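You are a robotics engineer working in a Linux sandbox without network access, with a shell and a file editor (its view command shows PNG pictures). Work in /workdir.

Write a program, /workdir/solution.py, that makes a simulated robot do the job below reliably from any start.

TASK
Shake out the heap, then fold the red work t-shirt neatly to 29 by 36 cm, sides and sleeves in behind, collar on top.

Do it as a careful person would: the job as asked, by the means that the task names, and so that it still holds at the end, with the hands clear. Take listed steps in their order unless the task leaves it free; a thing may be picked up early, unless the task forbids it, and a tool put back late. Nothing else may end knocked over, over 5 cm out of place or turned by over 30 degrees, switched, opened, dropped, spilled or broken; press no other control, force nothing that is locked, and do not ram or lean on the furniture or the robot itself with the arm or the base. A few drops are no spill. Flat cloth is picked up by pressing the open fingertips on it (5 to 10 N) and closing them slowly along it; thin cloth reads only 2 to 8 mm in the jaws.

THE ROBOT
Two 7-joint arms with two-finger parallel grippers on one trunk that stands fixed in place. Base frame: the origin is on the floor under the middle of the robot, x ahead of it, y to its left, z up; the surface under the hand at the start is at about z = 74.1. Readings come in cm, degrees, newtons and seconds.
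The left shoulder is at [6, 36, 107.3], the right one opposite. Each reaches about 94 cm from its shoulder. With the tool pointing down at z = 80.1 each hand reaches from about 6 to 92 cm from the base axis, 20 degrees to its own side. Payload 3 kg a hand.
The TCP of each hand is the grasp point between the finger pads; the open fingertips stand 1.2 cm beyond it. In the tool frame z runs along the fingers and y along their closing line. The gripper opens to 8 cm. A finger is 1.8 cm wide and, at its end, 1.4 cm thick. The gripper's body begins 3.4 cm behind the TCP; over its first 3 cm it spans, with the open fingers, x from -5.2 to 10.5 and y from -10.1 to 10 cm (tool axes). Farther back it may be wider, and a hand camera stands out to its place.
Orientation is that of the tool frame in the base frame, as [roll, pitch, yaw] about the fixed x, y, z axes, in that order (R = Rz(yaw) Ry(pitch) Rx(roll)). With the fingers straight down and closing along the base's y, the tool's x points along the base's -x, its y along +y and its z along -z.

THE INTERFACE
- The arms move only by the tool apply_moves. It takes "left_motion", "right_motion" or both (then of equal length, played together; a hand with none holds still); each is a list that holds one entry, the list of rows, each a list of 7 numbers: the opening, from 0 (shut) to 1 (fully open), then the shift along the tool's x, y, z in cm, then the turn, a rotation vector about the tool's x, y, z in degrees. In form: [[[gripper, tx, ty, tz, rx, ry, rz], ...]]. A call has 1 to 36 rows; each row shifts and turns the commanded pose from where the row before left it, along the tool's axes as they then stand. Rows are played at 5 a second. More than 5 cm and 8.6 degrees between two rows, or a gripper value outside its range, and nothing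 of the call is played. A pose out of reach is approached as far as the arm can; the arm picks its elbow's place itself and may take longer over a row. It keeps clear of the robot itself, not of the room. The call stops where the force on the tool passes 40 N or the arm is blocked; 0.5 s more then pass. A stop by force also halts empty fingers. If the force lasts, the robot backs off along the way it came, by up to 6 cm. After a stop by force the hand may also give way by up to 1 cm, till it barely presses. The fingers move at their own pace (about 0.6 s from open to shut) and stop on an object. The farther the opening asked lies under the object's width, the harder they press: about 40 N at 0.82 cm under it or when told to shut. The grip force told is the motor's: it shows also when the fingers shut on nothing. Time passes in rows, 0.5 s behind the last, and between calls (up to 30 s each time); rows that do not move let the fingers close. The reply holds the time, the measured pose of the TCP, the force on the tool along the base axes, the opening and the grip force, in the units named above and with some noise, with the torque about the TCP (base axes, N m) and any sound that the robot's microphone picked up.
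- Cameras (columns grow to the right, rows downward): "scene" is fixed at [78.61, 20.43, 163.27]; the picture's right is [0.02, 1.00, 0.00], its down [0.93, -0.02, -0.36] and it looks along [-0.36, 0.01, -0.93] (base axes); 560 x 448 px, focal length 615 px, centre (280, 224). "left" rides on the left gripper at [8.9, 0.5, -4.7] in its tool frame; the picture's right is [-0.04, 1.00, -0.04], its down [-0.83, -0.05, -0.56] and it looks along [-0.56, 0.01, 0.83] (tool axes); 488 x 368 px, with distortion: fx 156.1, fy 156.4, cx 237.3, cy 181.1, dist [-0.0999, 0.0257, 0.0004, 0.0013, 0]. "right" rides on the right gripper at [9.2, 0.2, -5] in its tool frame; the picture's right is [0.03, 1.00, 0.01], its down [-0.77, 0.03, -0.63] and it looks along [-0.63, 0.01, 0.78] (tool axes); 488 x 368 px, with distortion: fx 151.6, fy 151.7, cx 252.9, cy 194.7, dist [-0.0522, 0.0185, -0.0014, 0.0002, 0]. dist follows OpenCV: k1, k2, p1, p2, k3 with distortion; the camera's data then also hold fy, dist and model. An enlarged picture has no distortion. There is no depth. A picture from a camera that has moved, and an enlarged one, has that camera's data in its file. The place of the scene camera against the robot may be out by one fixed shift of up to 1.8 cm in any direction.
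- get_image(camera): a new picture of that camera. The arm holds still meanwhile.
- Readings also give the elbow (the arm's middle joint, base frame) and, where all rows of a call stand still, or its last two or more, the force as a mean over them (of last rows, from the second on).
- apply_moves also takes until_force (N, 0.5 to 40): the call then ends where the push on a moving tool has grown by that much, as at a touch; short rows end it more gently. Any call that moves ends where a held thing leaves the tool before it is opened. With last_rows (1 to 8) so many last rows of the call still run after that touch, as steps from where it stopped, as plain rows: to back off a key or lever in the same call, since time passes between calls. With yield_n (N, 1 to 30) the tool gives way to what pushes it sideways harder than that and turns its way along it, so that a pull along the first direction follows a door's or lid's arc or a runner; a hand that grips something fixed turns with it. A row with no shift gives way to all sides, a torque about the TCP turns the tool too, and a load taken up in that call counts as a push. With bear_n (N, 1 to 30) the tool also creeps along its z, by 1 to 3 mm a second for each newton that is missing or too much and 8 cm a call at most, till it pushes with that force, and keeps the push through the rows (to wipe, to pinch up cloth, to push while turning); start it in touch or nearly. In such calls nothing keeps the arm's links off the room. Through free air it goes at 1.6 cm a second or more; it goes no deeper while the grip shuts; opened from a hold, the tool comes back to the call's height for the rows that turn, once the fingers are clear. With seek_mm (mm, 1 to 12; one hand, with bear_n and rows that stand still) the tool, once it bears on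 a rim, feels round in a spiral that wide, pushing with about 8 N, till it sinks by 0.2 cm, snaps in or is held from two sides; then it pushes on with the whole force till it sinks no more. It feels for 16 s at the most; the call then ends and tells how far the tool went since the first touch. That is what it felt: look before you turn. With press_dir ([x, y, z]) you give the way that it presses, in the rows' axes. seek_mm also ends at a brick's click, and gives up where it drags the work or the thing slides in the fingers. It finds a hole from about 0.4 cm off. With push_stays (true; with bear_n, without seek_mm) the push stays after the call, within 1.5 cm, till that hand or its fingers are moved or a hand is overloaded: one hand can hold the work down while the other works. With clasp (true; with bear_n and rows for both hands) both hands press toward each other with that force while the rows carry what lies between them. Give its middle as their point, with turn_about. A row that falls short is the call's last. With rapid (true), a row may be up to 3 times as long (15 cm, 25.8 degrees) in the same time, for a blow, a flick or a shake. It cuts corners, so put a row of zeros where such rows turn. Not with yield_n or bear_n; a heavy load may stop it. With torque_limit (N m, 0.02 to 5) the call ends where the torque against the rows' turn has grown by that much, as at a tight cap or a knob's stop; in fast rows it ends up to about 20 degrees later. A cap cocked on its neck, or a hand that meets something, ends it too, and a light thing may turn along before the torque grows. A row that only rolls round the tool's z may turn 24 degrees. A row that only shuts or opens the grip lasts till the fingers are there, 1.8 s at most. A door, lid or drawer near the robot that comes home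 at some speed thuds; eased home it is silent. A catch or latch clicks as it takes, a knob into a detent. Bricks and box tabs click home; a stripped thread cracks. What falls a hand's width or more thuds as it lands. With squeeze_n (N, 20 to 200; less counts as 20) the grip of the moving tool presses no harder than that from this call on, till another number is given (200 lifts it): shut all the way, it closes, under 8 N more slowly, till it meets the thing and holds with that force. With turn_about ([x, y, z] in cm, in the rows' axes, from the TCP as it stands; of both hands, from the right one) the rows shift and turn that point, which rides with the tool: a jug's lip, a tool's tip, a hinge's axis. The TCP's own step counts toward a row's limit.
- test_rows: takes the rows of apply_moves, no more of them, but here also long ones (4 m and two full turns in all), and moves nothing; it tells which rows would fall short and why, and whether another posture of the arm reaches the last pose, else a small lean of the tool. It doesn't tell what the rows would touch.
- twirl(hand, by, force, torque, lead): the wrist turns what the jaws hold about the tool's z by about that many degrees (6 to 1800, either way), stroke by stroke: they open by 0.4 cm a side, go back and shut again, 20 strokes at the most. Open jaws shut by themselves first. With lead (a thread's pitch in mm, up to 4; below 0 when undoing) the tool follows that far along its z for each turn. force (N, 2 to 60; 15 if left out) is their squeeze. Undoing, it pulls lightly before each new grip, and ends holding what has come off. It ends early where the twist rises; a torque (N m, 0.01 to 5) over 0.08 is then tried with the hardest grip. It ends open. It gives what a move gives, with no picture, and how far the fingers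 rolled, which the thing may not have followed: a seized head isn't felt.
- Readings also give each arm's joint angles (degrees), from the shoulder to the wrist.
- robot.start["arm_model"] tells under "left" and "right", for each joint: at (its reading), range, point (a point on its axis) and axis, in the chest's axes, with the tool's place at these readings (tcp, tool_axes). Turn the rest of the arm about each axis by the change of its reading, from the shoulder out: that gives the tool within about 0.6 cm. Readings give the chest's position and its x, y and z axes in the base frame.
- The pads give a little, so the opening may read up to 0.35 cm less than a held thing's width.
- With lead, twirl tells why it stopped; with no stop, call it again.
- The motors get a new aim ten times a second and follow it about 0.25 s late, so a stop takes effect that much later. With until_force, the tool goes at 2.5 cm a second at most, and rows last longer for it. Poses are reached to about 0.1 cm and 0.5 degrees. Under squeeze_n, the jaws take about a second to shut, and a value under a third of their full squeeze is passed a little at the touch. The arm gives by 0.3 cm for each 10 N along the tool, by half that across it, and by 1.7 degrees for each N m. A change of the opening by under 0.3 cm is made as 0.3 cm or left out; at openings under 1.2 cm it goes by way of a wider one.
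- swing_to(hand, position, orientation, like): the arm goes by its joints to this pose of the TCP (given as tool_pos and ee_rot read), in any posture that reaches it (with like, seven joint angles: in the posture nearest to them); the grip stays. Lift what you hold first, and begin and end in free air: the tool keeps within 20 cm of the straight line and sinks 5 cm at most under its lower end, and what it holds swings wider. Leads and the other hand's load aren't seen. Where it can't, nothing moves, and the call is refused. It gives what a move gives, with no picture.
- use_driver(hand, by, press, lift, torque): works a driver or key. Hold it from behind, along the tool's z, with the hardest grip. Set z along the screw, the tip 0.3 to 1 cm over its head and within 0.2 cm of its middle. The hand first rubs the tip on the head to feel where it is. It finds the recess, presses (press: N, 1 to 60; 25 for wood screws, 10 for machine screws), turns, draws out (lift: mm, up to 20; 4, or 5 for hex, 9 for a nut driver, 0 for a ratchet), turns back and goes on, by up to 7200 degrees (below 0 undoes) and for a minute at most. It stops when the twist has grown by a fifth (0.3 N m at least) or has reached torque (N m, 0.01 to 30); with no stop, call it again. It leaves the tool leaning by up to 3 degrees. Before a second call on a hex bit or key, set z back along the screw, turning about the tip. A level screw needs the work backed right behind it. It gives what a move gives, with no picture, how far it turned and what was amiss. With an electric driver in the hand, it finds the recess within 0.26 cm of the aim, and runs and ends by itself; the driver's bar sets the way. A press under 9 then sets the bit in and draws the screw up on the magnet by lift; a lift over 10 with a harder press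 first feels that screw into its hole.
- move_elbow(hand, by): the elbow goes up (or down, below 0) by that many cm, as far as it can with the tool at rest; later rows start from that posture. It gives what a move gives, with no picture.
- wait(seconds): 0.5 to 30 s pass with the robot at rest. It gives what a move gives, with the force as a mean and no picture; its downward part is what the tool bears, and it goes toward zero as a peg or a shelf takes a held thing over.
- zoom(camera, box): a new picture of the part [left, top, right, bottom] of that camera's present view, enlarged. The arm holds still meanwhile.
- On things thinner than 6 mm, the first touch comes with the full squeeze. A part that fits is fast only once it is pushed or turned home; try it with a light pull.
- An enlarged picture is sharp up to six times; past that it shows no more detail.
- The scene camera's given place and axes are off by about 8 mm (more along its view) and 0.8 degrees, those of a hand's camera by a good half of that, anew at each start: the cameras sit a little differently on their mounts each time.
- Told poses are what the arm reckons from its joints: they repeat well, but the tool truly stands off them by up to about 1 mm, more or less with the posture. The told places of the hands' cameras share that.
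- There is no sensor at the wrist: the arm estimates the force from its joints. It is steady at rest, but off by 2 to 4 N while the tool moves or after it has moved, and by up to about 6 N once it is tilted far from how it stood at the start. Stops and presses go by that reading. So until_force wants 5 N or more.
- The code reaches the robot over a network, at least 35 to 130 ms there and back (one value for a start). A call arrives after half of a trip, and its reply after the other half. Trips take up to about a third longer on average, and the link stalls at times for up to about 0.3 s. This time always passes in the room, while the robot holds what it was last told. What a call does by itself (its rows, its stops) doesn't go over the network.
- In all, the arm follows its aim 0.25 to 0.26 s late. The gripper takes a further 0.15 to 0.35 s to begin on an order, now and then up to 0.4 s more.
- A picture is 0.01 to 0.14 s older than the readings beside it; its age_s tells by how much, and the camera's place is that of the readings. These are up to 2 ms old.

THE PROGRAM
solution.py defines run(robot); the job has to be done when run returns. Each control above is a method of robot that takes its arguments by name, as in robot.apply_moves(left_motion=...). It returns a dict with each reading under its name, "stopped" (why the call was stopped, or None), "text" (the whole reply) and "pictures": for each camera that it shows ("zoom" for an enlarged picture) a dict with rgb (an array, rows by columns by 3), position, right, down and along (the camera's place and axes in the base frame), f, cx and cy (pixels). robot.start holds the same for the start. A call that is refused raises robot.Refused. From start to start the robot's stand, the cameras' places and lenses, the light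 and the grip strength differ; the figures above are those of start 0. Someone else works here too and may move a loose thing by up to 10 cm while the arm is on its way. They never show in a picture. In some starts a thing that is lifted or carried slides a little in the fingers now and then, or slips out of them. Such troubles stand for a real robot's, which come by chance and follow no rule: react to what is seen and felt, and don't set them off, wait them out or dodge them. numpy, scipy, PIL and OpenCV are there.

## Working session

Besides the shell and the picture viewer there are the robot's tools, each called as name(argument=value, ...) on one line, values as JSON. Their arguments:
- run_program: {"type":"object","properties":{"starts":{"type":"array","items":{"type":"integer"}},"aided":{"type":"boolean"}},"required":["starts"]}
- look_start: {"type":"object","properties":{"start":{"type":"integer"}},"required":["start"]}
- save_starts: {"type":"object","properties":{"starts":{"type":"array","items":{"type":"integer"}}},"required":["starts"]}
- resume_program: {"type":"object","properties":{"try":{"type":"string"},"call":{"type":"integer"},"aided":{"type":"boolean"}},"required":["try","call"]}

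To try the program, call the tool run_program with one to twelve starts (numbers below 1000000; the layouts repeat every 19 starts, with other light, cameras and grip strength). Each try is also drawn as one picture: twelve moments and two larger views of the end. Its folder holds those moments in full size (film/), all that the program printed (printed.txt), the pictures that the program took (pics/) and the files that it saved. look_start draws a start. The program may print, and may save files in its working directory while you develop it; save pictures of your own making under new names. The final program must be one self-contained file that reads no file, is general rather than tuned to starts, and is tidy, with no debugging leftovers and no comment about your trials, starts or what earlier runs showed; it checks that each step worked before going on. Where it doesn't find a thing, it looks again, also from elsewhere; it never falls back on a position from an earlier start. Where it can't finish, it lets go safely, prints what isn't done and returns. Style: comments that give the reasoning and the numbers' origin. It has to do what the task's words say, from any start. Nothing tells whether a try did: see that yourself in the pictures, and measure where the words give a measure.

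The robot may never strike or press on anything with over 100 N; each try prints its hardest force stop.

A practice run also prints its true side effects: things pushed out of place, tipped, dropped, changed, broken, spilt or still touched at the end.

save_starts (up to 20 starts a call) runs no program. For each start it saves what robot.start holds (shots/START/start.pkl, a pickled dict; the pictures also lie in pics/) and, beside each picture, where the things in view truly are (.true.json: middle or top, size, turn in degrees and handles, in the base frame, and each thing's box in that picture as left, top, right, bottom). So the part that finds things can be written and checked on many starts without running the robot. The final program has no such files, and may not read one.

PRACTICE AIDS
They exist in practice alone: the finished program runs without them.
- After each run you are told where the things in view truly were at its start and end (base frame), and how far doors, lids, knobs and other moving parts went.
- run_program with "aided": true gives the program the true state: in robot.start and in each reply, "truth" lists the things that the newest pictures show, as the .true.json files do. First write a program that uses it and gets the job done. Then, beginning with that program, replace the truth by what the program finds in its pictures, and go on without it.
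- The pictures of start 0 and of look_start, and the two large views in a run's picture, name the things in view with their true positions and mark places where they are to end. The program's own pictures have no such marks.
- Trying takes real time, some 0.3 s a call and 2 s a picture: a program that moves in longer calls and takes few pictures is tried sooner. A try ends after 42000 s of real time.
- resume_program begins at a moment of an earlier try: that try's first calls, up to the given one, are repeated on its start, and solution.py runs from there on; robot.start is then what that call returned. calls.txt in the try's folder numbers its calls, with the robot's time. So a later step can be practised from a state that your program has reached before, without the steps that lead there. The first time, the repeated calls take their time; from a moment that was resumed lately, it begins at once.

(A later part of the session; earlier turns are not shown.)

View /workdir/view/a.png

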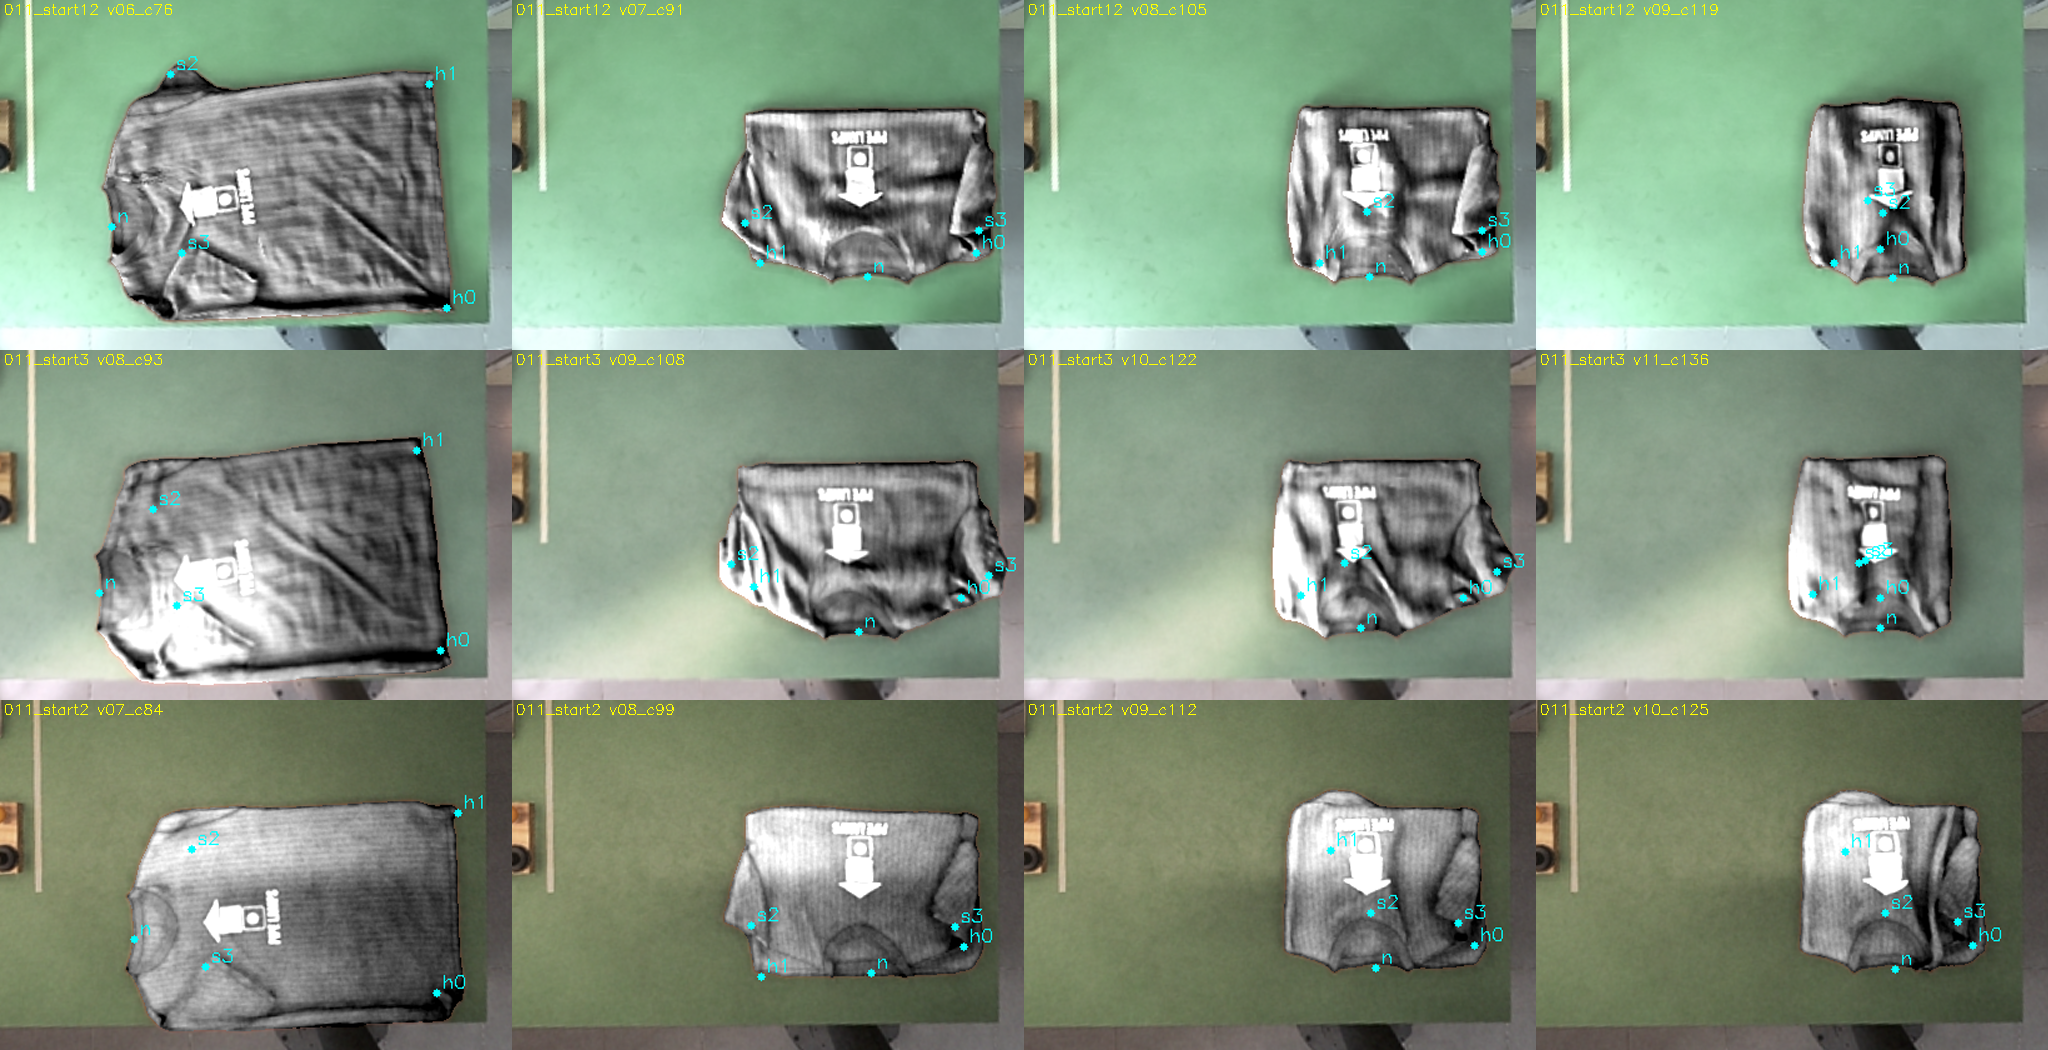

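View /workdir/runs/011_start12/film.png

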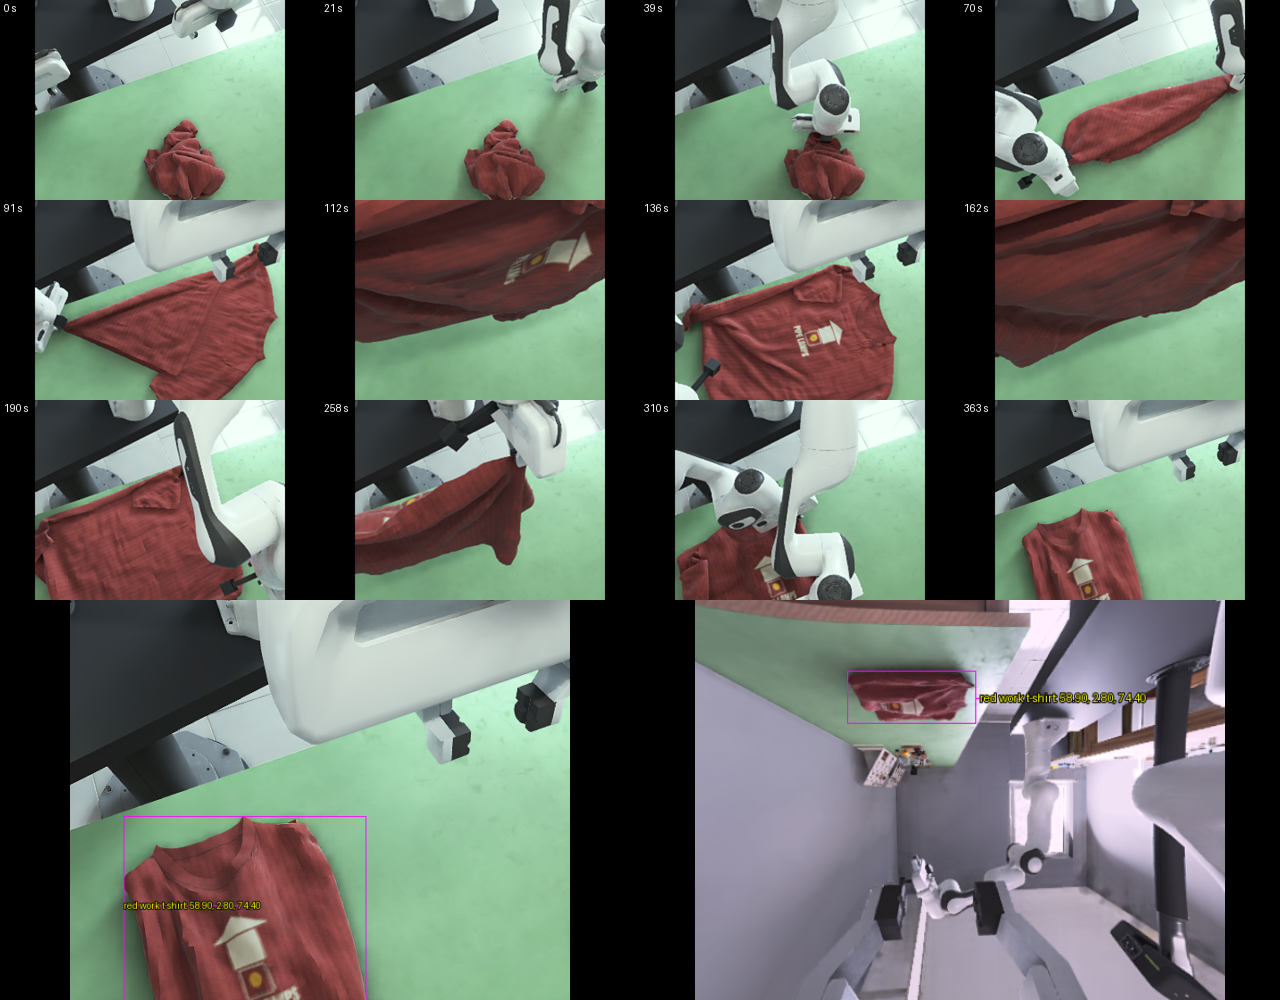

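```bash
cd /workdir && sed -n '/ACT half_fold/,$p' runs/011_start12/log.txt | cut -c1-210 | sed 's/ q \[.*//' | grep -v LAY | head -150
```

```text
ACT half_fold
[77] swing_to step/fold_in_half/pinch/swing [] {'hand': 'right'} t=242.7 real=2700 
      r [4.6, 39.9, 22.0] F [2.4, -0.8, -0.6] gap 3.49
[78] swing_to step/fold_in_half/pinch/swing [] {'hand': 'left'} t=247.8 real=2704 
      l [42.0, 45.0, 21.9] F [-0.8, 1.3, 0.3] gap 3.51
[79] apply_moves step/fold_in_half/pinch/play [3, 3] {} t=248.9 real=2704 
      l [45.9, 44.6, 10.4] F [-1.6, 0.0, 0.3] gap 5.0
      r [4.5, 39.9, 10.2] F [0.5, 0.2, -0.1] gap 4.98
[80] apply_moves step/fold_in_half/pinch/play [2, 2] {} t=250.1 real=2711 
      l [45.9, 44.7, 2.1] F [-0.8, -0.2, -0.9] gap 5.0
      r [4.7, 39.9, 2.0] F [0.9, 0.6, 0.6] gap 4.98
      T {'c': [[3.7, 7.9, 0.2], [48.4, 11.5, 0.2], [50.4, 63.2, 0.3], [14.7, 61.0, 1.3]], 'neck': [19.9, 74.9, 0.3], 'open': 0.85, 'top': 3.4}
[81] apply_moves step/fold_in_half/pinch/play [3, 3] {'until_force': 9} t=251.2 real=2726 
      l [45.9, 44.6, 1.5] F [-0.5, 0.7, 4.3] gap 5.0
      r [4.7, 39.9, 1.5] F [0.0, 0.1, 7.4] gap 4.96
      T {'c': [[3.7, 7.9, 0.2], [48.4, 11.5, 0.2], [50.4, 63.2, 0.3], [14.7, 60.9, 1.3]], 'neck': [19.9, 74.9, 0.3], 'open': 0.85, 'top': 3.4}
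[82] apply_moves step/fold_in_half/pinch/play [3, 3] {} t=254.6 real=2774 
      l [46.0, 44.6, 1.5] F [-1.2, 0.4, 4.7] gap 0.36
      r [4.7, 40.0, 1.6] F [-0.3, 2.4, 7.7] gap 0.34
      T {'c': [[4.1, 8.8, 0.3], [48.5, 13.5, 0.2], [50.1, 62.1, 0.1], [15.2, 58.7, 1.3]], 'neck': [20.2, 73.4, 0.2], 'open': 0.81, 'top': 3.4}
[83] apply_moves step/fold_in_half/hang/play [12, 12] {'rapid': True} t=257.5 real=2837 
      l [22.1, 48.8, 50.0] F [0.4, 0.4, -1.7] gap 0.36
      r [22.0, 9.2, 50.0] F [0.6, 0.5, -0.8] gap 0.32
      T {'c': [[24.5, 7.3, 17.4], [32.2, 46.3, 18.5], [25.3, 49.1, 26.7], [18.5, 8.0, 27.1]], 'neck': [22.0, 27.5, 15.8], 'open': 0.12, 'top': 50.3}
[84] apply_moves step/fold_in_half/hang/play [10, 10] {'until_force': 6} t=259.6 real=2868 STOP stopped in row 8 (right hand): the force on the tool changed by as much as was asked; the commanded pose now lies 
      l [22.1, 51.7, 49.9] F [-2.6, -2.4, -1.9] gap 0.36
      r [22.0, 6.3, 50.0] F [0.2, 2.7, -1.3] gap 0.32
      T {'c': [[26.2, 6.2, 17.5], [25.0, 48.7, 17.5], [23.7, 50.2, 26.9], [18.8, 5.9, 26.9]], 'neck': [21.5, 27.3, 17.2], 'open': 0.09, 'top': 50.3}
  TAUT 39.6 45.4
[85] apply_moves step/fold_in_half/hang/play [9, 9] {'rapid': True} t=262.0 real=2900 
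      l [21.9, 50.7, 50.2] F [-1.4, -1.2, -1.3] gap 0.36
      r [22.0, 7.2, 50.1] F [0.9, 0.6, 0.6] gap 0.32
      T {'c': [[26.4, 7.2, 17.4], [25.1, 48.9, 17.6], [23.7, 50.3, 26.8], [18.6, 6.9, 27.0]], 'neck': [20.9, 27.4, 16.6], 'open': 0.1, 'top': 50.4}
[86] apply_moves step/fold_in_half/lay/play [18, 18] {'rapid': True} t=266.2 real=2963 
      l [41.0, 49.6, 2.3] F [-1.1, -1.1, 0.6] gap 0.36
      r [41.1, 6.2, 2.3] F [0.0, 1.7, 1.1] gap 0.32
      T {'c': [[14.8, 4.6, 0.4], [12.8, 47.7, 0.6], [20.8, 50.7, 0.2], [19.4, 4.2, 2.3]], 'neck': [9.9, 26.2, 0.2], 'open': 0.45, 'top': 4.0}
[87] apply_moves step/fold_in_half/release/play [1, 1] {} t=267.3 real=2982 
      l [41.0, 49.7, 2.3] F [-0.3, -0.2, -0.2] gap 3.55
      r [41.1, 6.2, 2.2] F [-0.2, 0.7, 0.0] gap 3.51
      T {'c': [[14.8, 4.6, 0.4], [12.8, 47.7, 0.6], [20.8, 50.7, 0.2], [19.3, 4.1, 2.2]], 'neck': [9.9, 26.2, 0.2], 'open': 0.46, 'top': 3.9}
[88] apply_moves step/fold_in_half/release/play [4, 4] {'rapid': True} t=268.8 real=2996 
      l [40.9, 49.7, 18.1] F [-1.1, -0.1, -0.7] gap 3.55
      r [41.0, 6.1, 18.1] F [-0.2, 1.2, -0.7] gap 3.51
[89] swing_to step/look/park/swing [] {'hand': 'right'} t=271.0 real=2997 
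      r [19.0, -29.0, 39.0] F [-0.7, 0.4, -1.7] gap 3.51
[90] swing_to step/look/swing [] {'hand': 'left'} t=277.9 real=3001 
      l [31.1, 48.0, 64.0] F [0.0, -0.3, -0.8] gap 3.55
[91] zoom step/look/top_view [] {'camera': 'left', 'box': [0, 9, 364, 266]} t=277.9 real=3002 
  VIEW v07_c91 area 1611 pale 62.9
  BOX 1 [26.4 28. ] [0. 1.] [34.2 54.5] fill 0.86
ACT side 1
  TUCK -43.6 180.5 42.0 34.2
[92] swing_to step/fold_side/pinch/swing [] {'hand': 'right'} t=283.5 real=3005 
      r [16.1, 20.1, 22.0] F [1.3, -0.7, 0.3] gap 3.51
[93] swing_to step/fold_side/pinch/swing [] {'hand': 'left'} t=288.4 real=3008 
      l [40.5, 56.4, 21.9] F [-0.5, 0.3, -1.2] gap 3.55
[94] apply_moves step/fold_side/pinch/play [6, 6] {} t=290.2 real=3009 
      l [40.4, 42.4, 10.1] F [-0.5, 0.2, -0.6] gap 4.96
      r [13.7, 42.1, 10.1] F [-1.2, 0.0, 0.3] gap 5.02
[95] apply_moves step/fold_side/pinch/play [2, 2] {} t=291.9 real=3023 
      l [40.4, 42.4, 2.2] F [0.4, 0.0, -0.9] gap 4.96
      r [15.9, 42.2, 2.2] F [1.1, 0.5, 0.8] gap 5.02
[96] apply_moves step/fold_side/pinch/play [3, 3] {'until_force': 9} t=293.2 real=3043 STOP stopped in row 3 (right hand): the force on the tool changed by as much as was asked; the commanded pose now lies on t
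      l [40.4, 42.3, 1.8] F [-1.0, 0.8, 1.1] gap 4.96
      r [15.9, 42.3, 1.9] F [0.4, 0.7, 1.7] gap 5.02
      T {'c': [[14.8, 4.6, 0.4], [12.9, 47.6, 0.8], [20.8, 50.7, 0.2], [19.3, 4.1, 2.2]], 'neck': [9.9, 26.3, 0.2], 'open': 0.46, 'top': 3.9}
[97] apply_moves step/fold_side/pinch/play [1, 1] {} t=294.0 real=3054 
      l [40.4, 42.4, 1.7] F [0.8, 0.4, 4.0] gap 4.96
      r [15.9, 42.2, 1.8] F [-0.4, 0.9, 7.0] gap 5.02
      T {'c': [[14.8, 4.6, 0.4], [12.9, 47.6, 0.7], [20.8, 50.7, 0.2], [19.3, 4.1, 2.2]], 'neck': [9.9, 26.3, 0.2], 'open': 0.46, 'top': 3.9}
[98] apply_moves step/fold_side/pinch/play [3, 3] {} t=301.8 real=3197 
      l [40.4, 42.3, 1.6] F [0.3, -0.8, 4.7] gap 0.82
      r [16.0, 42.2, 1.9] F [0.5, -0.2, 8.4] gap 0.84
      T {'c': [[14.9, 5.1, 0.3], [13.0, 46.4, 0.7], [20.9, 50.4, 0.1], [19.2, 5.0, 2.0]], 'neck': [10.2, 27.8, 0.2], 'open': 0.44, 'top': 3.8}
[99] apply_moves step/fold_side/play [8, 8] {} t=304.7 real=3239 
      l [40.9, 28.5, 20.0] F [-1.7, 0.2, -2.0] gap 0.32
      r [15.8, 28.0, 19.8] F [0.5, 1.7, -1.7] gap 0.46
      T {'c': [[14.9, 5.1, 0.3], [12.5, 28.9, 14.2], [22.2, 33.1, 2.5], [19.2, 5.0, 2.0]], 'neck': [10.0, 23.8, 5.1], 'open': 0.27, 'top': 20.9}
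[100] apply_moves step/fold_side/lay/play [12, 12] {'rapid': True} t=308.4 real=3298 
      l [40.8, 42.5, 2.6] F [-1.7, -2.4, 1.2] gap 0.32
      r [15.7, 42.1, 2.6] F [0.1, 0.0, 0.7] gap 0.46
      T {'c': [[15.0, 5.7, 0.3], [12.8, 38.8, 0.1], [23.0, 29.0, 1.0], [19.3, 5.8, 2.0]], 'neck': [10.0, 28.5, 0.2], 'open': 0.37, 'top': 4.0}
[101] apply_moves step/fold_side/release/play [1, 1] {} t=310.3 real=3330 
      l [40.8, 42.4, 2.7] F [-0.1, -0.1, 1.1] gap 3.51
      r [15.6, 42.1, 2.8] F [0.3, 2.0, 2.8] gap 3.44
      T {'c': [[15.0, 5.7, 0.3], [12.7, 37.9, 0.2], [23.0, 28.8, 0.9], [19.3, 5.8, 2.0]], 'neck': [9.9, 28.2, 0.2], 'open': 0.37, 'top': 3.8}
[102] apply_moves step/fold_side/release/play [5, 5] {'rapid': True} t=312.2 real=3345 
      l [40.7, 56.4, 17.8] F [-0.6, -0.9, 0.5] gap 3.51
      r [15.7, 20.0, 17.8] F [-0.5, 1.4, 0.0] gap 3.46
      T {'c': [[15.0, 5.7, 0.3], [12.7, 38.2, 0.2], [23.0, 28.8, 0.9], [19.3, 5.8, 2.0]], 'neck': [9.9, 28.2, 0.2], 'open': 0.38, 'top': 3.8}
[103] swing_to step/look/park/swing [] {'hand': 'right'} t=317.2 real=3348 
      r [19.1, -29.0, 38.9] F [-1.1, 0.2, -1.5] gap 3.46
[104] swing_to step/look/swing [] {'hand': 'left'} t=322.2 real=3350 
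      l [31.0, 48.0, 64.0] F [-1.2, 0.1, -2.4] gap 3.51
[105] zoom step/look/top_view [] {'camera': 'left', 'box': [0, 8, 365, 265]} t=322.2 real=3351 
  VIEW v08_c105 area 1318 pale 64.8
  BOX 2 [26.5 23.5] [0. 1.] [34.7 42. ] fill 0.9
ACT side 2
  TUCK -43.7 180.0 -15.3 34.5
[106] swing_to step/fold_side/pinch/swing [] {'hand': 'right'} t=327.3 real=3354 
      r [20.3, -5.2, 22.0] F [1.3, -0.6, 0.9] gap 3.46
[107] swing_to step/fold_side/pinch/swing [] {'hand': 'left'} t=332.7 real=3357 
      l [38.9, 29.9, 22.0] F [0.8, -2.0, -0.5] gap 3.51
[108] apply_moves step/fold_side/pinch/play [6, 6] {} t=334.8 real=3358 
      l [39.3, 15.3, 10.2] F [-1.0, 0.7, -1.8] gap 5.02
      r [13.9, 15.3, 10.0] F [-0.5, 0.7, 0.8] gap 4.98
[109] apply_moves step/fold_side/pinch/play [2, 2] {} t=335.9 real=3365 
      l [40.8, 15.3, 2.2] F [-1.1, -0.5, 0.0] gap 5.02
      r [16.1, 15.3, 2.3] F [0.5, 1.1, 0.3] gap 4.98
      T {'c': [[15.0, 5.7, 0.3], [12.7, 38.2, 0.2], [23.0, 28.8, 0.9], [19.3, 5.8, 2.1]], 'neck': [9.9, 28.2, 0.2], 'open': 0.38, 'top': 3.8}
[110] apply_moves step/fold_side/pinch/play [3, 3] {'until_force': 9} t=337.3 real=3385 STOP stopped in row 3 (right hand): the force on the tool changed by as much as was asked; the commanded pose now lies on 
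      l [40.9, 15.2, 1.8] F [0.6, -1.4, 0.1] gap 5.02
      r [16.2, 15.3, 1.9] F [-0.9, -0.5, 3.4] gap 4.98
      T {'c': [[15.0, 5.8, 0.3], [12.7, 38.2, 0.2], [23.0, 28.8, 0.9], [19.3, 5.8, 2.1]], 'neck': [9.9, 28.1, 0.2], 'open': 0.38, 'top': 3.7}
[111] apply_moves step/fold_side/pinch/play [1, 1] {} t=338.0 real=3396 
      l [40.9, 15.2, 1.7] F [1.2, -0.4, 4.6] gap 5.02
      r [16.2, 15.3, 1.8] F [-1.5, 0.8, 10.7] gap 4.98
[112] apply_moves step/fold_side/pinch/play [3, 3] {} t=341.7 real=3462 
      l [40.9, 15.2, 1.7] F [-2.4, 0.2, 6.1] gap 0.38
      r [16.2, 15.4, 1.8] F [0.2, 3.0, 9.8] gap 0.46
      T {'c': [[14.4, 7.8, 0.3], [12.6, 38.0, 0.2], [22.8, 28.4, 0.7], [19.2, 7.0, 1.5]], 'neck': [10.1, 26.8, 0.2], 'open': 0.36, 'top': 3.7}
[113] apply_moves step/fold_side/play [7, 7] {} t=345.1 real=3519 
      l [41.5, 29.2, 20.0] F [-1.1, -1.3, -1.5] gap 0.38
      r [15.9, 29.2, 19.9] F [1.1, 1.1, -0.1] gap 0.46
      T {'c': [[14.7, 28.5, 4.9], [12.6, 38.0, 0.2], [22.9, 28.5, 0.7], [24.4, 22.8, 1.6]], 'neck': [9.9, 32.4, 8.4], 'open': 0.19, 'top': 21.1}
[114] apply_moves step/fold_side/lay/play [12, 12] {'rapid': True} t=348.8 real=3577 
      l [41.4, 15.2, 2.7] F [-1.0, 0.5, -0.6] gap 0.38
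      r [15.8, 15.2, 2.7] F [1.0, 2.1, 1.2] gap 0.46
      T {'c': [[15.6, 28.2, 0.8], [12.8, 37.7, 0.2], [22.7, 28.0, 0.1], [25.2, 30.7, 2.8]], 'neck': [9.8, 26.0, 0.2], 'open': 0.29, 'top': 4.5}
[115] apply_moves step/fold_side/release/play [1, 1] {} t=350.7 real=3601 
      l [41.4, 15.3, 2.6] F [-0.4, -0.1, 0.6] gap 3.46
      r [15.8, 15.2, 2.6] F [-0.1, 2.3, 0.5] gap 3.46
      T {'c': [[15.6, 28.5, 0.7], [12.8, 37.7, 0.2], [22.7, 28.1, 0.1], [25.2, 30.9, 2.7]], 'neck': [9.8, 26.2, 0.2], 'open': 0.29, 'top': 4.4}
[116] apply_moves step/fold_side/release/play [5, 5] {'rapid': True} t=352.4 real=3614 
      l [38.9, 30.1, 17.9] F [-0.7, -0.8, -1.9] gap 3.49
      r [20.2, -5.1, 17.9] F [-1.1, 1.2, -0.8] gap 3.46
      T {'c': [[15.6, 28.4, 0.7], [12.8, 37.7, 0.2], [22.7, 28.1, 0.1], [25.2, 30.9, 2.7]], 'neck': [9.8, 26.1, 0.2], 'open': 0.3, 'top': 4.4}
[117] swing_to step/look/park/swing [] {'hand': 'right'} t=356.6 real=3616 
      r [19.1, -29.0, 38.9] F [-1.0, 1.3, -1.7] gap 3.46
[118] swing_to step/look/swing [] {'hand': 'left'} t=362.5 real=3619 
      l [31.0, 48.0, 64.0] F [0.2, 0.1, -1.2] gap 3.49
[119] zoom step/look/top_view [] {'camera': 'left', 'box': [0, 9, 364, 265]} t=362.5 real=3620 
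  VIEW v09_c119 area 1062 pale 59.1
  BOX 3 [27.2 27.8] [-0.  1.] [36.6 32.1] fill 0.9
```

```bash
cd /workdir && python - <<'EOF'
import json,glob
names=set()
for f in glob.glob('shots/*/pics/*.true.json'):
    d=json.load(open(f))
    for t in (d if isinstance(d,list) else d.get('things',[])): names.add(t['name'])
print(names)
EOF
ls runs/011_start12/film
```

```text
{'red work t-shirt', 'black lamp holder'}
00_0s.png
01_21s.png
02_39s.png
03_70s.png
04_91s.png
05_112s.png
06_136s.png
07_162s.png
08_190s.png
09_258s.png
10_310s.png
11_363s.png
```

```bash
cd /workdir && which gcc cc g++ clang tcc rustc go; python -c "import numba" ; python -c "import mujoco"; pip list 2>/dev/null | head -30; grep -E "ACT|'top'" runs/010_start12/log.txt | sed -n '/far_fold/,$p' | cut -c1-200 | head -40
```

```text
ACT far_fold
      T {'c': [[5.1, 13.6, 1.7], [27.3, 8.1, 0.1], [60.5, 48.7, 0.6], [8.1, 55.8, 2.2]], 'neck': [27.4, 67.1, 0.2], 'open': 0.79, 'top': 4.6}
      T {'c': [[5.1, 13.6, 1.7], [27.4, 8.1, 0.1], [60.5, 48.7, 0.6], [8.1, 55.8, 2.2]], 'neck': [27.4, 67.1, 0.2], 'open': 0.79, 'top': 4.6}
      T {'c': [[5.1, 13.6, 1.8], [27.4, 8.1, 0.1], [60.5, 48.7, 0.6], [8.1, 55.8, 2.2]], 'neck': [27.4, 67.1, 0.2], 'open': 0.79, 'top': 4.6}
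      T {'c': [[5.0, 14.4, 2.6], [29.1, 7.6, 0.1], [59.4, 50.6, 0.6], [9.8, 56.0, 2.2]], 'neck': [29.5, 66.8, 0.2], 'open': 0.77, 'top': 4.8}
      T {'c': [[23.6, 15.0, 19.0], [24.1, 15.7, 55.7], [25.2, 65.0, 41.2], [19.1, 61.4, 8.3]], 'neck': [23.3, 72.8, 43.4], 'open': 0.13, 'top': 60.6}
      T {'c': [[21.9, 13.0, 18.7], [24.0, 11.7, 55.7], [24.5, 61.6, 44.1], [21.3, 59.6, 9.0]], 'neck': [23.7, 74.0, 42.8], 'open': 0.11, 'top': 60.8}
      T {'c': [[21.4, 10.7, 18.8], [24.2, 12.1, 55.9], [24.1, 62.3, 42.9], [21.2, 60.1, 8.2]], 'neck': [23.2, 73.8, 42.8], 'open': 0.11, 'top': 60.9}
      T {'c': [[7.2, 7.8, 0.2], [37.5, 7.0, 0.2], [26.2, 57.4, 0.8], [-2.7, 55.7, -9.2]], 'neck': [24.3, 69.4, 0.2], 'open': 0.76, 'top': 3.5}
      T {'c': [[7.2, 7.8, 0.2], [36.6, 7.2, 0.2], [26.1, 57.3, 0.8], [-2.8, 55.8, -9.2]], 'neck': [24.3, 69.4, 0.2], 'open': 0.76, 'top': 3.5}
      T {'c': [[7.2, 7.8, 0.2], [36.8, 7.2, 0.2], [26.1, 57.3, 0.8], [-2.8, 55.8, -9.2]], 'neck': [24.3, 69.4, 0.2], 'open': 0.76, 'top': 3.5}
ACT near_fold
      T {'c': [[7.2, 7.8, 0.2], [36.8, 7.2, 0.2], [26.1, 57.3, 0.8], [-2.8, 55.8, -9.2]], 'neck': [24.3, 69.4, 0.2], 'open': 0.77, 'top': 3.3}
      T {'c': [[7.1, 7.7, 0.2], [36.8, 7.2, 0.2], [26.1, 57.3, 0.8], [-2.8, 55.8, -9.2]], 'neck': [24.3, 69.4, 0.2], 'open': 0.77, 'top': 3.1}
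      T {'c': [[8.3, 6.4, 0.2], [36.5, 7.3, 0.2], [26.0, 57.5, 0.6], [-2.8, 57.2, -7.8]], 'neck': [22.5, 69.4, 0.2], 'open': 0.75, 'top': 3.2}
      T {'c': [[27.9, 4.5, 7.2], [36.5, 7.3, 0.2], [26.0, 57.5, 0.7], [18.9, 58.2, 0.8]], 'neck': [28.5, 70.2, 8.5], 'open': 0.34, 'top': 20.1}
      T {'c': [[24.3, 3.7, 0.2], [36.3, 8.0, 0.2], [25.6, 57.8, 0.1], [27.9, 57.9, 0.5]], 'neck': [22.5, 70.1, 0.2], 'open': 0.54, 'top': 3.3}
      T {'c': [[24.3, 3.7, 0.2], [36.3, 8.0, 0.2], [25.7, 57.7, 0.1], [27.9, 57.9, 0.5]], 'neck': [22.9, 70.1, 0.2], 'open': 0.54, 'top': 3.4}
      T {'c': [[24.3, 3.7, 0.2], [36.3, 8.0, 0.2], [25.7, 57.7, 0.1], [27.9, 57.9, 0.5]], 'neck': [22.8, 70.1, 0.2], 'open': 0.54, 'top': 3.4}
ACT half_fold
      T {'c': [[24.3, 3.7, 0.2], [36.3, 8.0, 0.2], [25.7, 57.7, 0.1], [28.0, 57.8, 0.5]], 'neck': [22.8, 70.1, 0.2], 'open': 0.55, 'top': 3.4}
      T {'c': [[24.3, 3.7, 0.2], [36.3, 8.0, 0.2], [25.7, 57.7, 0.1], [28.0, 57.8, 0.5]], 'neck': [22.8, 70.1, 0.2], 'open': 0.54, 'top': 3.4}
      T {'c': [[23.9, 5.0, 0.2], [36.4, 9.0, 0.2], [25.6, 56.6, 0.1], [28.0, 56.8, 0.5]], 'neck': [22.7, 68.6, 0.2], 'open': 0.52, 'top': 3.3}
      T {'c': [[22.2, 26.9, 0.2], [37.3, 28.0, 0.2], [40.1, 36.2, 1.9], [24.9, 34.5, 0.1]], 'neck': [24.1, 51.1, 0.2], 'open': 0.23, 'top': 29.9}
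      T {'c': [[8.0, 34.7, 2.0], [38.1, 30.7, 0.2], [41.7, 30.5, 0.4], [17.9, 35.2, 0.3]], 'neck': [24.1, 42.4, 1.3], 'open': 0.37, 'top': 4.9}
      T {'c': [[7.9, 34.9, 1.9], [38.1, 30.7, 0.2], [41.7, 30.5, 0.4], [17.9, 35.2, 0.3]], 'neck': [24.2, 42.4, 1.2], 'open': 0.37, 'top': 4.8}which: no gcc in (/usr/local/sbin:/usr/local/bin:/usr/sbin:/usr/bin:/sbin:/bin)
which: no cc in (/usr/local/sbin:/usr/local/bin:/usr/sbin:/usr/bin:/sbin:/bin)
which: no g++ in (/usr/local/sbin:/usr/local/bin:/usr/sbin:/usr/bin:/sbin:/bin)
which: no clang in (/usr/local/sbin:/usr/local/bin:/usr/sbin:/usr/bin:/sbin:/bin)
which: no tcc in (/usr/local/sbin:/usr/local/bin:/usr/sbin:/usr/bin:/sbin:/bin)
which: no rustc in (/usr/local/sbin:/usr/local/bin:/usr/sbin:/usr/bin:/sbin:/bin)
which: no go in (/usr/local/sbin:/usr/local/bin:/usr/sbin:/usr/bin:/sbin:/bin)
Traceback (most recent call last):
  File "<string>", line 1, in <module>
    import numba
ModuleNotFoundError: No module named 'numba'
```

```bash
cd /workdir && for s in 2 10 12; do echo == $s; sed -n '/ACT spread/,/ACT half/p' runs/011_start$s/log.txt | grep -E -A1 "ACT|hang/play \[9|lay/play" | grep -v "^--" | cut -c1-150 | sed 's/ q \[.*//' | head -12; grep -A7 "hang/play \[9" runs/011_start$s/log.txt | grep -E "T \{|LAY" | cut -c1-170 | sed -n 6,10p; done; sed -n '/ACT side 2/,$p' runs/011_start2/log.txt | cut -c1-200 | head -40
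```

```text
== 2
ACT spread
[38] swing_to step/spread/pinch/swing [] {'hand': 'right'} t=96.4 real=1168 
[47] apply_moves step/spread/hang/play [9, 9] {'rapid': True} t=118.6 real=1437 
      l [22.0, 68.8, 70.0] F [-2.8, -3.8, 0.8] gap 0.34
[48] apply_moves step/spread/lay/play [30, 30] {'rapid': True} t=125.4 real=1574 
      l [1.8, 62.6, 2.2] F [-0.1, -0.8, 1.5] gap 0.34
ACT spread
[54] swing_to step/spread/pinch/swing [] {'hand': 'right'} t=148.0 real=1687 
[63] apply_moves step/spread/hang/play [9, 9] {'rapid': True} t=174.9 real=1988 
      l [22.0, 67.1, 70.0] F [-1.9, -2.0, 0.2] gap 0.46
[64] apply_moves step/spread/lay/play [30, 30] {'rapid': True} t=181.6 real=2085 
      l [1.9, 59.6, 2.3] F [1.1, -2.6, 3.4] gap 0.46
      T {'c': [[19.3, 13.9, 66.6], [22.5, 16.3, 39.1], [22.6, 58.8, 12.5], [24.7, 64.3, 58.8]], 'neck': [24.4, 73.8, 47.3], 'open': 0.09, 'top': 72.7}
    LAY [53.8 62.5 60. ] [61.  9. 60.]
    LAY [48.6 62.5 49.5] [55.8  9.  49.5]
    LAY [43.3 62.5 39. ] [48.  9. 39.]
    LAY [35.3 62.5 28.5] [37.5  9.  28.5]
== 10
ACT spread
[39] swing_to step/spread/pinch/swing [] {'hand': 'right'} t=95.2 real=1089 
[48] apply_moves step/spread/hang/play [9, 9] {'rapid': True} t=120.6 real=1375 
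      l [21.9, 69.8, 69.9] F [-1.3, -2.8, -2.2] gap 0.35
[49] apply_moves step/spread/lay/play [29, 29] {'rapid': True} t=127.0 real=1482 
      l [3.8, 64.7, 2.2] F [1.8, 1.1, -0.3] gap 0.35
ACT spread
[55] swing_to step/spread/pinch/swing [] {'hand': 'right'} t=145.8 real=1544 
[64] apply_moves step/spread/hang/play [9, 9] {'rapid': True} t=172.9 real=1826 
      l [22.0, 69.4, 70.0] F [-1.0, -0.8, -3.9] gap 0.43
[65] apply_moves step/spread/lay/play [29, 29] {'rapid': True} t=179.4 real=1916 
      l [4.2, 64.1, 2.2] F [-0.1, 0.1, 0.9] gap 0.43
      T {'c': [[22.0, 12.6, 30.2], [21.7, 12.2, 67.5], [26.5, 63.0, 59.8], [22.3, 62.2, 13.8]], 'neck': [25.3, 75.8, 49.2], 'open': 0.09, 'top': 71.7}
    LAY [62.  64.3 60. ] [49.5  9.  60. ]
    LAY [56.8 64.3 49.5] [44.2  9.  49.5]
    LAY [48.  64.3 39. ] [39.  9. 39.]
    LAY [37.5 64.3 28.5] [33.7  9.  28.5]
== 12
ACT spread
[33] swing_to step/spread/pinch/swing [] {'hand': 'left'} t=97.3 real=1368 
[40] apply_moves step/spread/hang/play [9, 9] {'rapid': True} t=111.8 real=1610 
      l [21.9, 69.7, 70.1] F [-1.6, -0.9, -2.4] gap 0.32
[41] apply_moves step/spread/lay/play [29, 29] {'rapid': True} t=118.2 real=1720 
      l [4.0, 64.7, 2.1] F [0.1, -1.0, 0.8] gap 0.32
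ACT spread
[47] swing_to step/spread/pinch/swing [] {'hand': 'right'} t=135.5 real=1779 
[55] apply_moves step/spread/hang/play [9, 9] {'rapid': True} t=161.8 real=2034 
      l [21.9, 66.1, 70.1] F [-0.5, -0.5, -1.9] gap 0.38
[56] apply_moves step/spread/lay/play [29, 29] {'rapid': True} t=168.3 real=2126 
      l [3.9, 57.0, 2.4] F [0.1, -1.8, 1.1] gap 0.38
      T {'c': [[19.5, 13.4, 67.8], [17.2, 23.7, 37.5], [21.4, 58.7, 13.1], [26.0, 65.2, 59.1]], 'neck': [24.0, 75.0, 47.5], 'open': 0.1, 'top': 72.3}
    LAY [57.  64.4 60. ] [62.  9. 60.]
    LAY [51.8 64.4 49.5] [56.8  9.  49.5]
    LAY [46.5 64.4 39. ] [48.  9. 39.]
    LAY [37.5 64.4 28.5] [37.5  9.  28.5]
ACT side 2
  TUCK -42.2 174.6 -18.4 34.5
[113] swing_to step/fold_side/pinch/swing [] {'hand': 'right'} t=344.7 real=3347 
      r [16.3, -5.0, 22.0] F [2.5, 0.0, 2.0] gap 3.53 q [37, -19, -24, 160, -33, 28, 55]
[114] swing_to step/fold_side/pinch/swing [] {'hand': 'left'} t=350.0 real=3351 
      l [37.0, 29.7, 22.0] F [-1.1, 2.6, 1.5] gap 3.46 q [26, 29, 0, 98, -4, 37, 14]
[115] apply_moves step/fold_side/pinch/play [6, 6] {} t=353.2 real=3353 
      l [38.6, 14.8, 10.0] F [-1.8, 1.7, 1.3] gap 4.98 q [22, 55, 18, 73, -30, 41, 38]
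      r [14.1, 17.1, 10.1] F [0.4, -3.2, 1.9] gap 4.94 q [51, 17, -12, 137, -28, 17, 80]
[116] apply_moves step/fold_side/pinch/play [2, 2] {} t=354.3 real=3360 
      l [40.7, 14.7, 2.2] F [0.1, -1.2, 1.1] gap 4.98 q [22, 70, 20, 59, -35, 41, 38]
      r [16.1, 16.9, 2.4] F [1.1, -0.2, 2.1] gap 4.94 q [50, 31, -14, 132, -29, 8, 82]
      T {'c': [[16.4, 7.4, 0.1], [35.3, 35.9, 0.1], [22.8, 28.1, 1.2], [20.9, 10.4, 2.6]], 'neck': [11.7, 26.9, 0.1], 'open': 0.37, 'top': 3.9}
[117] apply_moves step/fold_side/pinch/play [3, 3] {'until_force': 9} t=356.0 real=3387 STOP stopped in row 3 (left hand): the force on the tool changed by as much as was asked; the commanded pose now
      l [40.9, 14.6, 1.9] F [0.4, 0.7, 3.2] gap 4.94 q [23, 71, 20, 58, -35, 41, 37]
      r [16.3, 17.0, 1.9] F [0.2, -0.4, 5.2] gap 4.94 q [50, 32, -14, 131, -29, 7, 82]
      T {'c': [[16.4, 7.4, 0.1], [35.3, 35.9, 0.1], [22.9, 28.1, 1.2], [20.9, 10.4, 2.6]], 'neck': [11.8, 26.9, 0.1], 'open': 0.37, 'top': 3.7}
[118] apply_moves step/fold_side/pinch/play [1, 1] {} t=356.8 real=3399 
      l [40.9, 14.6, 1.8] F [0.4, -0.3, 8.2] gap 4.98 q [23, 71, 20, 58, -35, 41, 38]
      r [16.3, 17.0, 1.8] F [2.9, -1.7, 8.6] gap 4.98 q [50, 32, -14, 132, -29, 7, 82]
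      T {'c': [[16.4, 7.4, 0.1], [35.3, 35.9, 0.1], [22.8, 28.1, 1.2], [21.0, 10.4, 2.6]], 'neck': [11.8, 26.9, 0.1], 'open': 0.37, 'top': 3.8}
[119] apply_moves step/fold_side/pinch/play [3, 3] {} t=364.2 real=3531 
      l [40.9, 14.7, 1.8] F [0.0, 1.4, 8.8] gap 0.8 q [23, 70, 20, 58, -35, 41, 38]
      r [16.3, 17.0, 1.8] F [1.1, 1.2, 9.4] gap 0.53 q [51, 32, -15, 131, -29, 7, 82]
      T {'c': [[16.2, 8.7, 0.1], [34.9, 35.4, 0.1], [22.7, 27.3, 1.1], [21.1, 11.5, 2.6]], 'neck': [12.0, 25.2, 0.1], 'open': 0.35, 'top': 3.7}
[120] apply_moves step/fold_side/play [7, 7] {} t=367.1 real=3573 
     TEXT ['right hand out of reach, approached as far as the arm can: row 2 (row 2: the arm would meet the other arm; short by 0.5 cm and 2.0 degrees)']
      l [41.3, 15.6, 4.8] F [-2.4, 0.5, 1.1] gap 0.38 q [6, 76, 47, 60, -60, 49, 42]
      r [15.9, 17.8, 4.3] F [1.0, -0.8, 2.1] gap 0.49 q [30, 28, 6, 130, -16, 17, 65]
      T {'c': [[15.9, 10.0, 0.1], [34.9, 35.4, 0.1], [22.7, 27.4, 1.1], [21.1, 12.9, 2.5]], 'neck': [11.6, 25.6, 0.1], 'open': 0.34, 'top': 6.0}
MISHAP a hand fell short of its aim
[121] apply_moves let_go/release/play [1, 1] {} t=368.3 real=3585 
      l [41.3, 15.6, 4.8] F [-2.0, 0.5, 1.1] gap 3.5 q [6, 76, 47, 60, -60, 49, 42]
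      r [15.9, 17.8, 4.3] F [0.7, -0.6, 2.3] gap 3.5 q [30, 28, 6, 130, -16, 17, 65]
      T {'c': [[16.2, 9.9, 0.1], [34.9, 35.4, 0.1], [22.7, 27.4, 1.1], [21.1, 13.0, 2.3]], 'neck': [11.6, 25.6, 0.1], 'open': 0.34, 'top': 4.5}
[122] apply_moves let_go/release/play [5, 5] {'rapid': True} t=370.6 real=3593 
      l [37.2, 30.8, 18.0] F [-1.0, -1.2, 0.2] gap 3.5 q [-23, 53, 59, 94, -57, 49, 40]
      r [16.1, -4.2, 18.0] F [0.9, -1.2, 1.1] gap 3.5 q [11, -9, 4, 157, 0, 28, 30]
[123] swing_to look/park/swing [] {'hand': 'right'} t=375.9 real=3596 
      r [15.2, -31.7, 38.1] F [2.2, -0.8, 0.1] gap 3.5 q [-8, -14, -38, 132, 39, 98, -131]
```

```bash
cd /workdir && python -c "import mujoco; print(mujoco.__version__)"; python -V; nproc
```

```text
3.10.0
Python 3.13.15
2
```

```bash
mkdir -p /workdir/exp/sim && cd /workdir/exp/sim && cat > chain.py <<'EOF'
"""Own 2D model of a cloth strip, for path design."""
import mujoco, numpy as np, cv2
def build(strips, ds=1.25, lg=2.2, mu=0.6, muc=0.5, air=1.2, visc=0.0):
    w=0.18*0.45*9.81; B=w*(lg/100)**3; d=ds/100; k=B/d; m=0.18*0.45*d
    bodies=''
    for j,(x0,z0,L) in enumerate(strips):
        n=int(round(L/ds)); s=''
        for i in range(n):
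            jt='<joint type="slide" axis="1 0 0"/><joint type="slide" axis="0 0 1"/><joint axis="0 1 0"/>' if i==0 else f'<joint axis="0 1 0" stiffness="{k}" damping="{k*0.02}" armature="1e-8"/>'
            pos=f'{x0/100} 0 {z0/100}' if i==0 else f'{d} 0 0'
            s+=f'<body name="b{j}_{i}" pos="{pos}">{jt}<geom type="box" pos="{d/2} 0 0" size="{d/2} .225 .001" mass="{m}" contype="0" conaffinity="0"/><geom type="capsule" fromto="0 0 0 {d} 0 0" size=".0012" mass="0" friction="{muc}"/><site name="s{j}_{i}"/>'
        s+=f'<site name="s{j}_{n}" pos="{d} 0 0"/>'+'</body>'*n; bodies+=s
    return f'''<mujoco><option timestep="0.001" integrator="implicitfast" density="{air}" viscosity="{visc}" cone="elliptic" impratio="5" iterations="30"/>
<default><geom solref="0.003 1"/></default><worldbody><geom type="plane" size="2 2 1" friction="{mu}" priority="1"/>
<body name="a" mocap="true"><site name="a"/></body><body name="b" mocap="true"><site name="b"/></body>{bodies}</worldbody><equality>EQ</equality></mujoco>'''
class Sim:
    def __init__(s,strips,pins,**k):
        s.ds=k.get('ds',1.25)
        eq=''.join(f'<connect site1="s{j}_{i}" site2="{t}" solref="0.003 1"/>' for j,i,t in pins)
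        s.m=mujoco.MjModel.from_xml_string(build(strips,**k).replace('EQ',eq)); s.d=mujoco.MjData(s.m)
        s.ids=[[s.m.site(f's{j}_{i}').id for i in range(int(round(L/s.ds))+1)] for j,(_,_,L) in enumerate(strips)]
        s.frames=[]; s.p=None
    def shape(s): return [s.d.site_xpos[i][:,[0,2]]*100 for i in s.ids]
    def start(s,p): s.p=np.array(p,float); s.f1=s.p.copy(); s.f2=s.p.copy()
    def rows(s,pts):
        """pts: (x,z,gap) of the fingertips, one per 0.2 s"""
        for q in pts:
            q=np.array(q,float)
            for i in range(40):
                a=s.p+(q-s.p)*(i+1)/40; s.f1+=(a-s.f1)*0.005/0.06; s.f2+=(s.f1-s.f2)*0.005/0.06
                x,z,g=s.f2/100; s.d.mocap_pos[0]=[x-g/2,0,z]; s.d.mocap_pos[1]=[x+g/2,0,z]
                mujoco.mj_step(s.m,s.d,5)
            s.p=q; s.frames.append(s.shape())
    def go(s,x,z,step=4.8,g=None):
        q=np.array([x,z,s.p[2] if g is None else g]); n=max(1,int(np.ceil(np.linalg.norm(q-s.p)/step)))
        s.rows([s.p+(q-s.p)*(i+1)/n for i in range(n)])
    def hold(s,n): s.rows([s.p]*n)
    def free(s): s.d.eq_active[:]=0; s.hold(5)
def draw(frames,label='',x=(-10,75),zmax=65,sc=6):
    im=np.full((int((zmax+2)*sc),int((x[1]-x[0])*sc),3),255,np.uint8)
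    for gx in range(int(np.ceil(x[0]/10))*10,int(x[1]),10): cv2.line(im,(int((gx-x[0])*sc),0),(int((gx-x[0])*sc),im.shape[0]),(150,150,150) if gx==0 else (225,225,225))
    for i,f in enumerate(frames):
        last=i==len(frames)-1; t=i/len(frames)
        for j,c in enumerate(f):
            cv2.polylines(im,[np.int32(np.c_[(c[:,0]-x[0])*sc,(zmax-c[:,1])*sc]*16)],False,((0,0,0) if j==0 else (0,0,220)) if last else (255-100*t,200,100+150*t),1,cv2.LINE_AA,4)
    cv2.putText(im,label,(3,14),0,0.45,(0,0,0)); cv2.rectangle(im,(0,0),(im.shape[1]-1,im.shape[0]-1),(0,0,0)); return im
def sheet(ims,cols,path='/workdir/view/a.png'):
    ims=ims+[np.full_like(ims[0],255)]*(-len(ims)%cols)
    cv2.imwrite(path,np.vstack([np.hstack(ims[i:i+cols]) for i in range(0,len(ims),cols)]))
EOF
cat > lay1.py <<'EOF'
from chain import *
import time
def hang(L,x,z,**k):
    s=Sim([(x,z,L)],[(0,0,'a')],**k); s.d.qpos[2]=np.pi/2; s.start([x,z,0]); s.hold(1); return s
def old(s,reach):
    s.go(reach,59,10); s.hold(2); s.frames=[]
    for h in np.linspace(60,7.5,6)[1:]: s.go(4+min(h+5,reach-4-0.5*(60-h)),h-1,6)
    s.go(8,2.5,4); s.go(4,1,3)
def fling(s,reach,v=10,top=57,back=8):
    s.go(reach,top,v); s.frames=[]
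    for h in np.linspace(top,7.5,int((top-7.5)/back)+2)[1:]: s.go(4+(reach-4)*(h+3)/(top+3),h-1,15)
    s.go(8,2.5,4); s.go(4,1,3)
ims=[]
t=time.time()
for k in (dict(air=0),dict(air=1.2),dict(air=1.2,visc=0.002)):
  for name,f in (('old',old),('fling',fling),('fast',lambda s,r:fling(s,r,14.5,57,10)),('slow',lambda s,r:fling(s,r,6,57,5))):
    s=hang(55,22,69,ds=2.5,**k); f(s,50); s.hold(2); c=s.shape()[0]
    ims.append(draw(s.frames,f'{name} {k} tip {c[-1,0]:.0f} max {c[:,0].max():.0f}',sc=5))
print(time.time()-t); sheet(ims,4)
EOF
python lay1.py
```

```text
5.01058554649353
```

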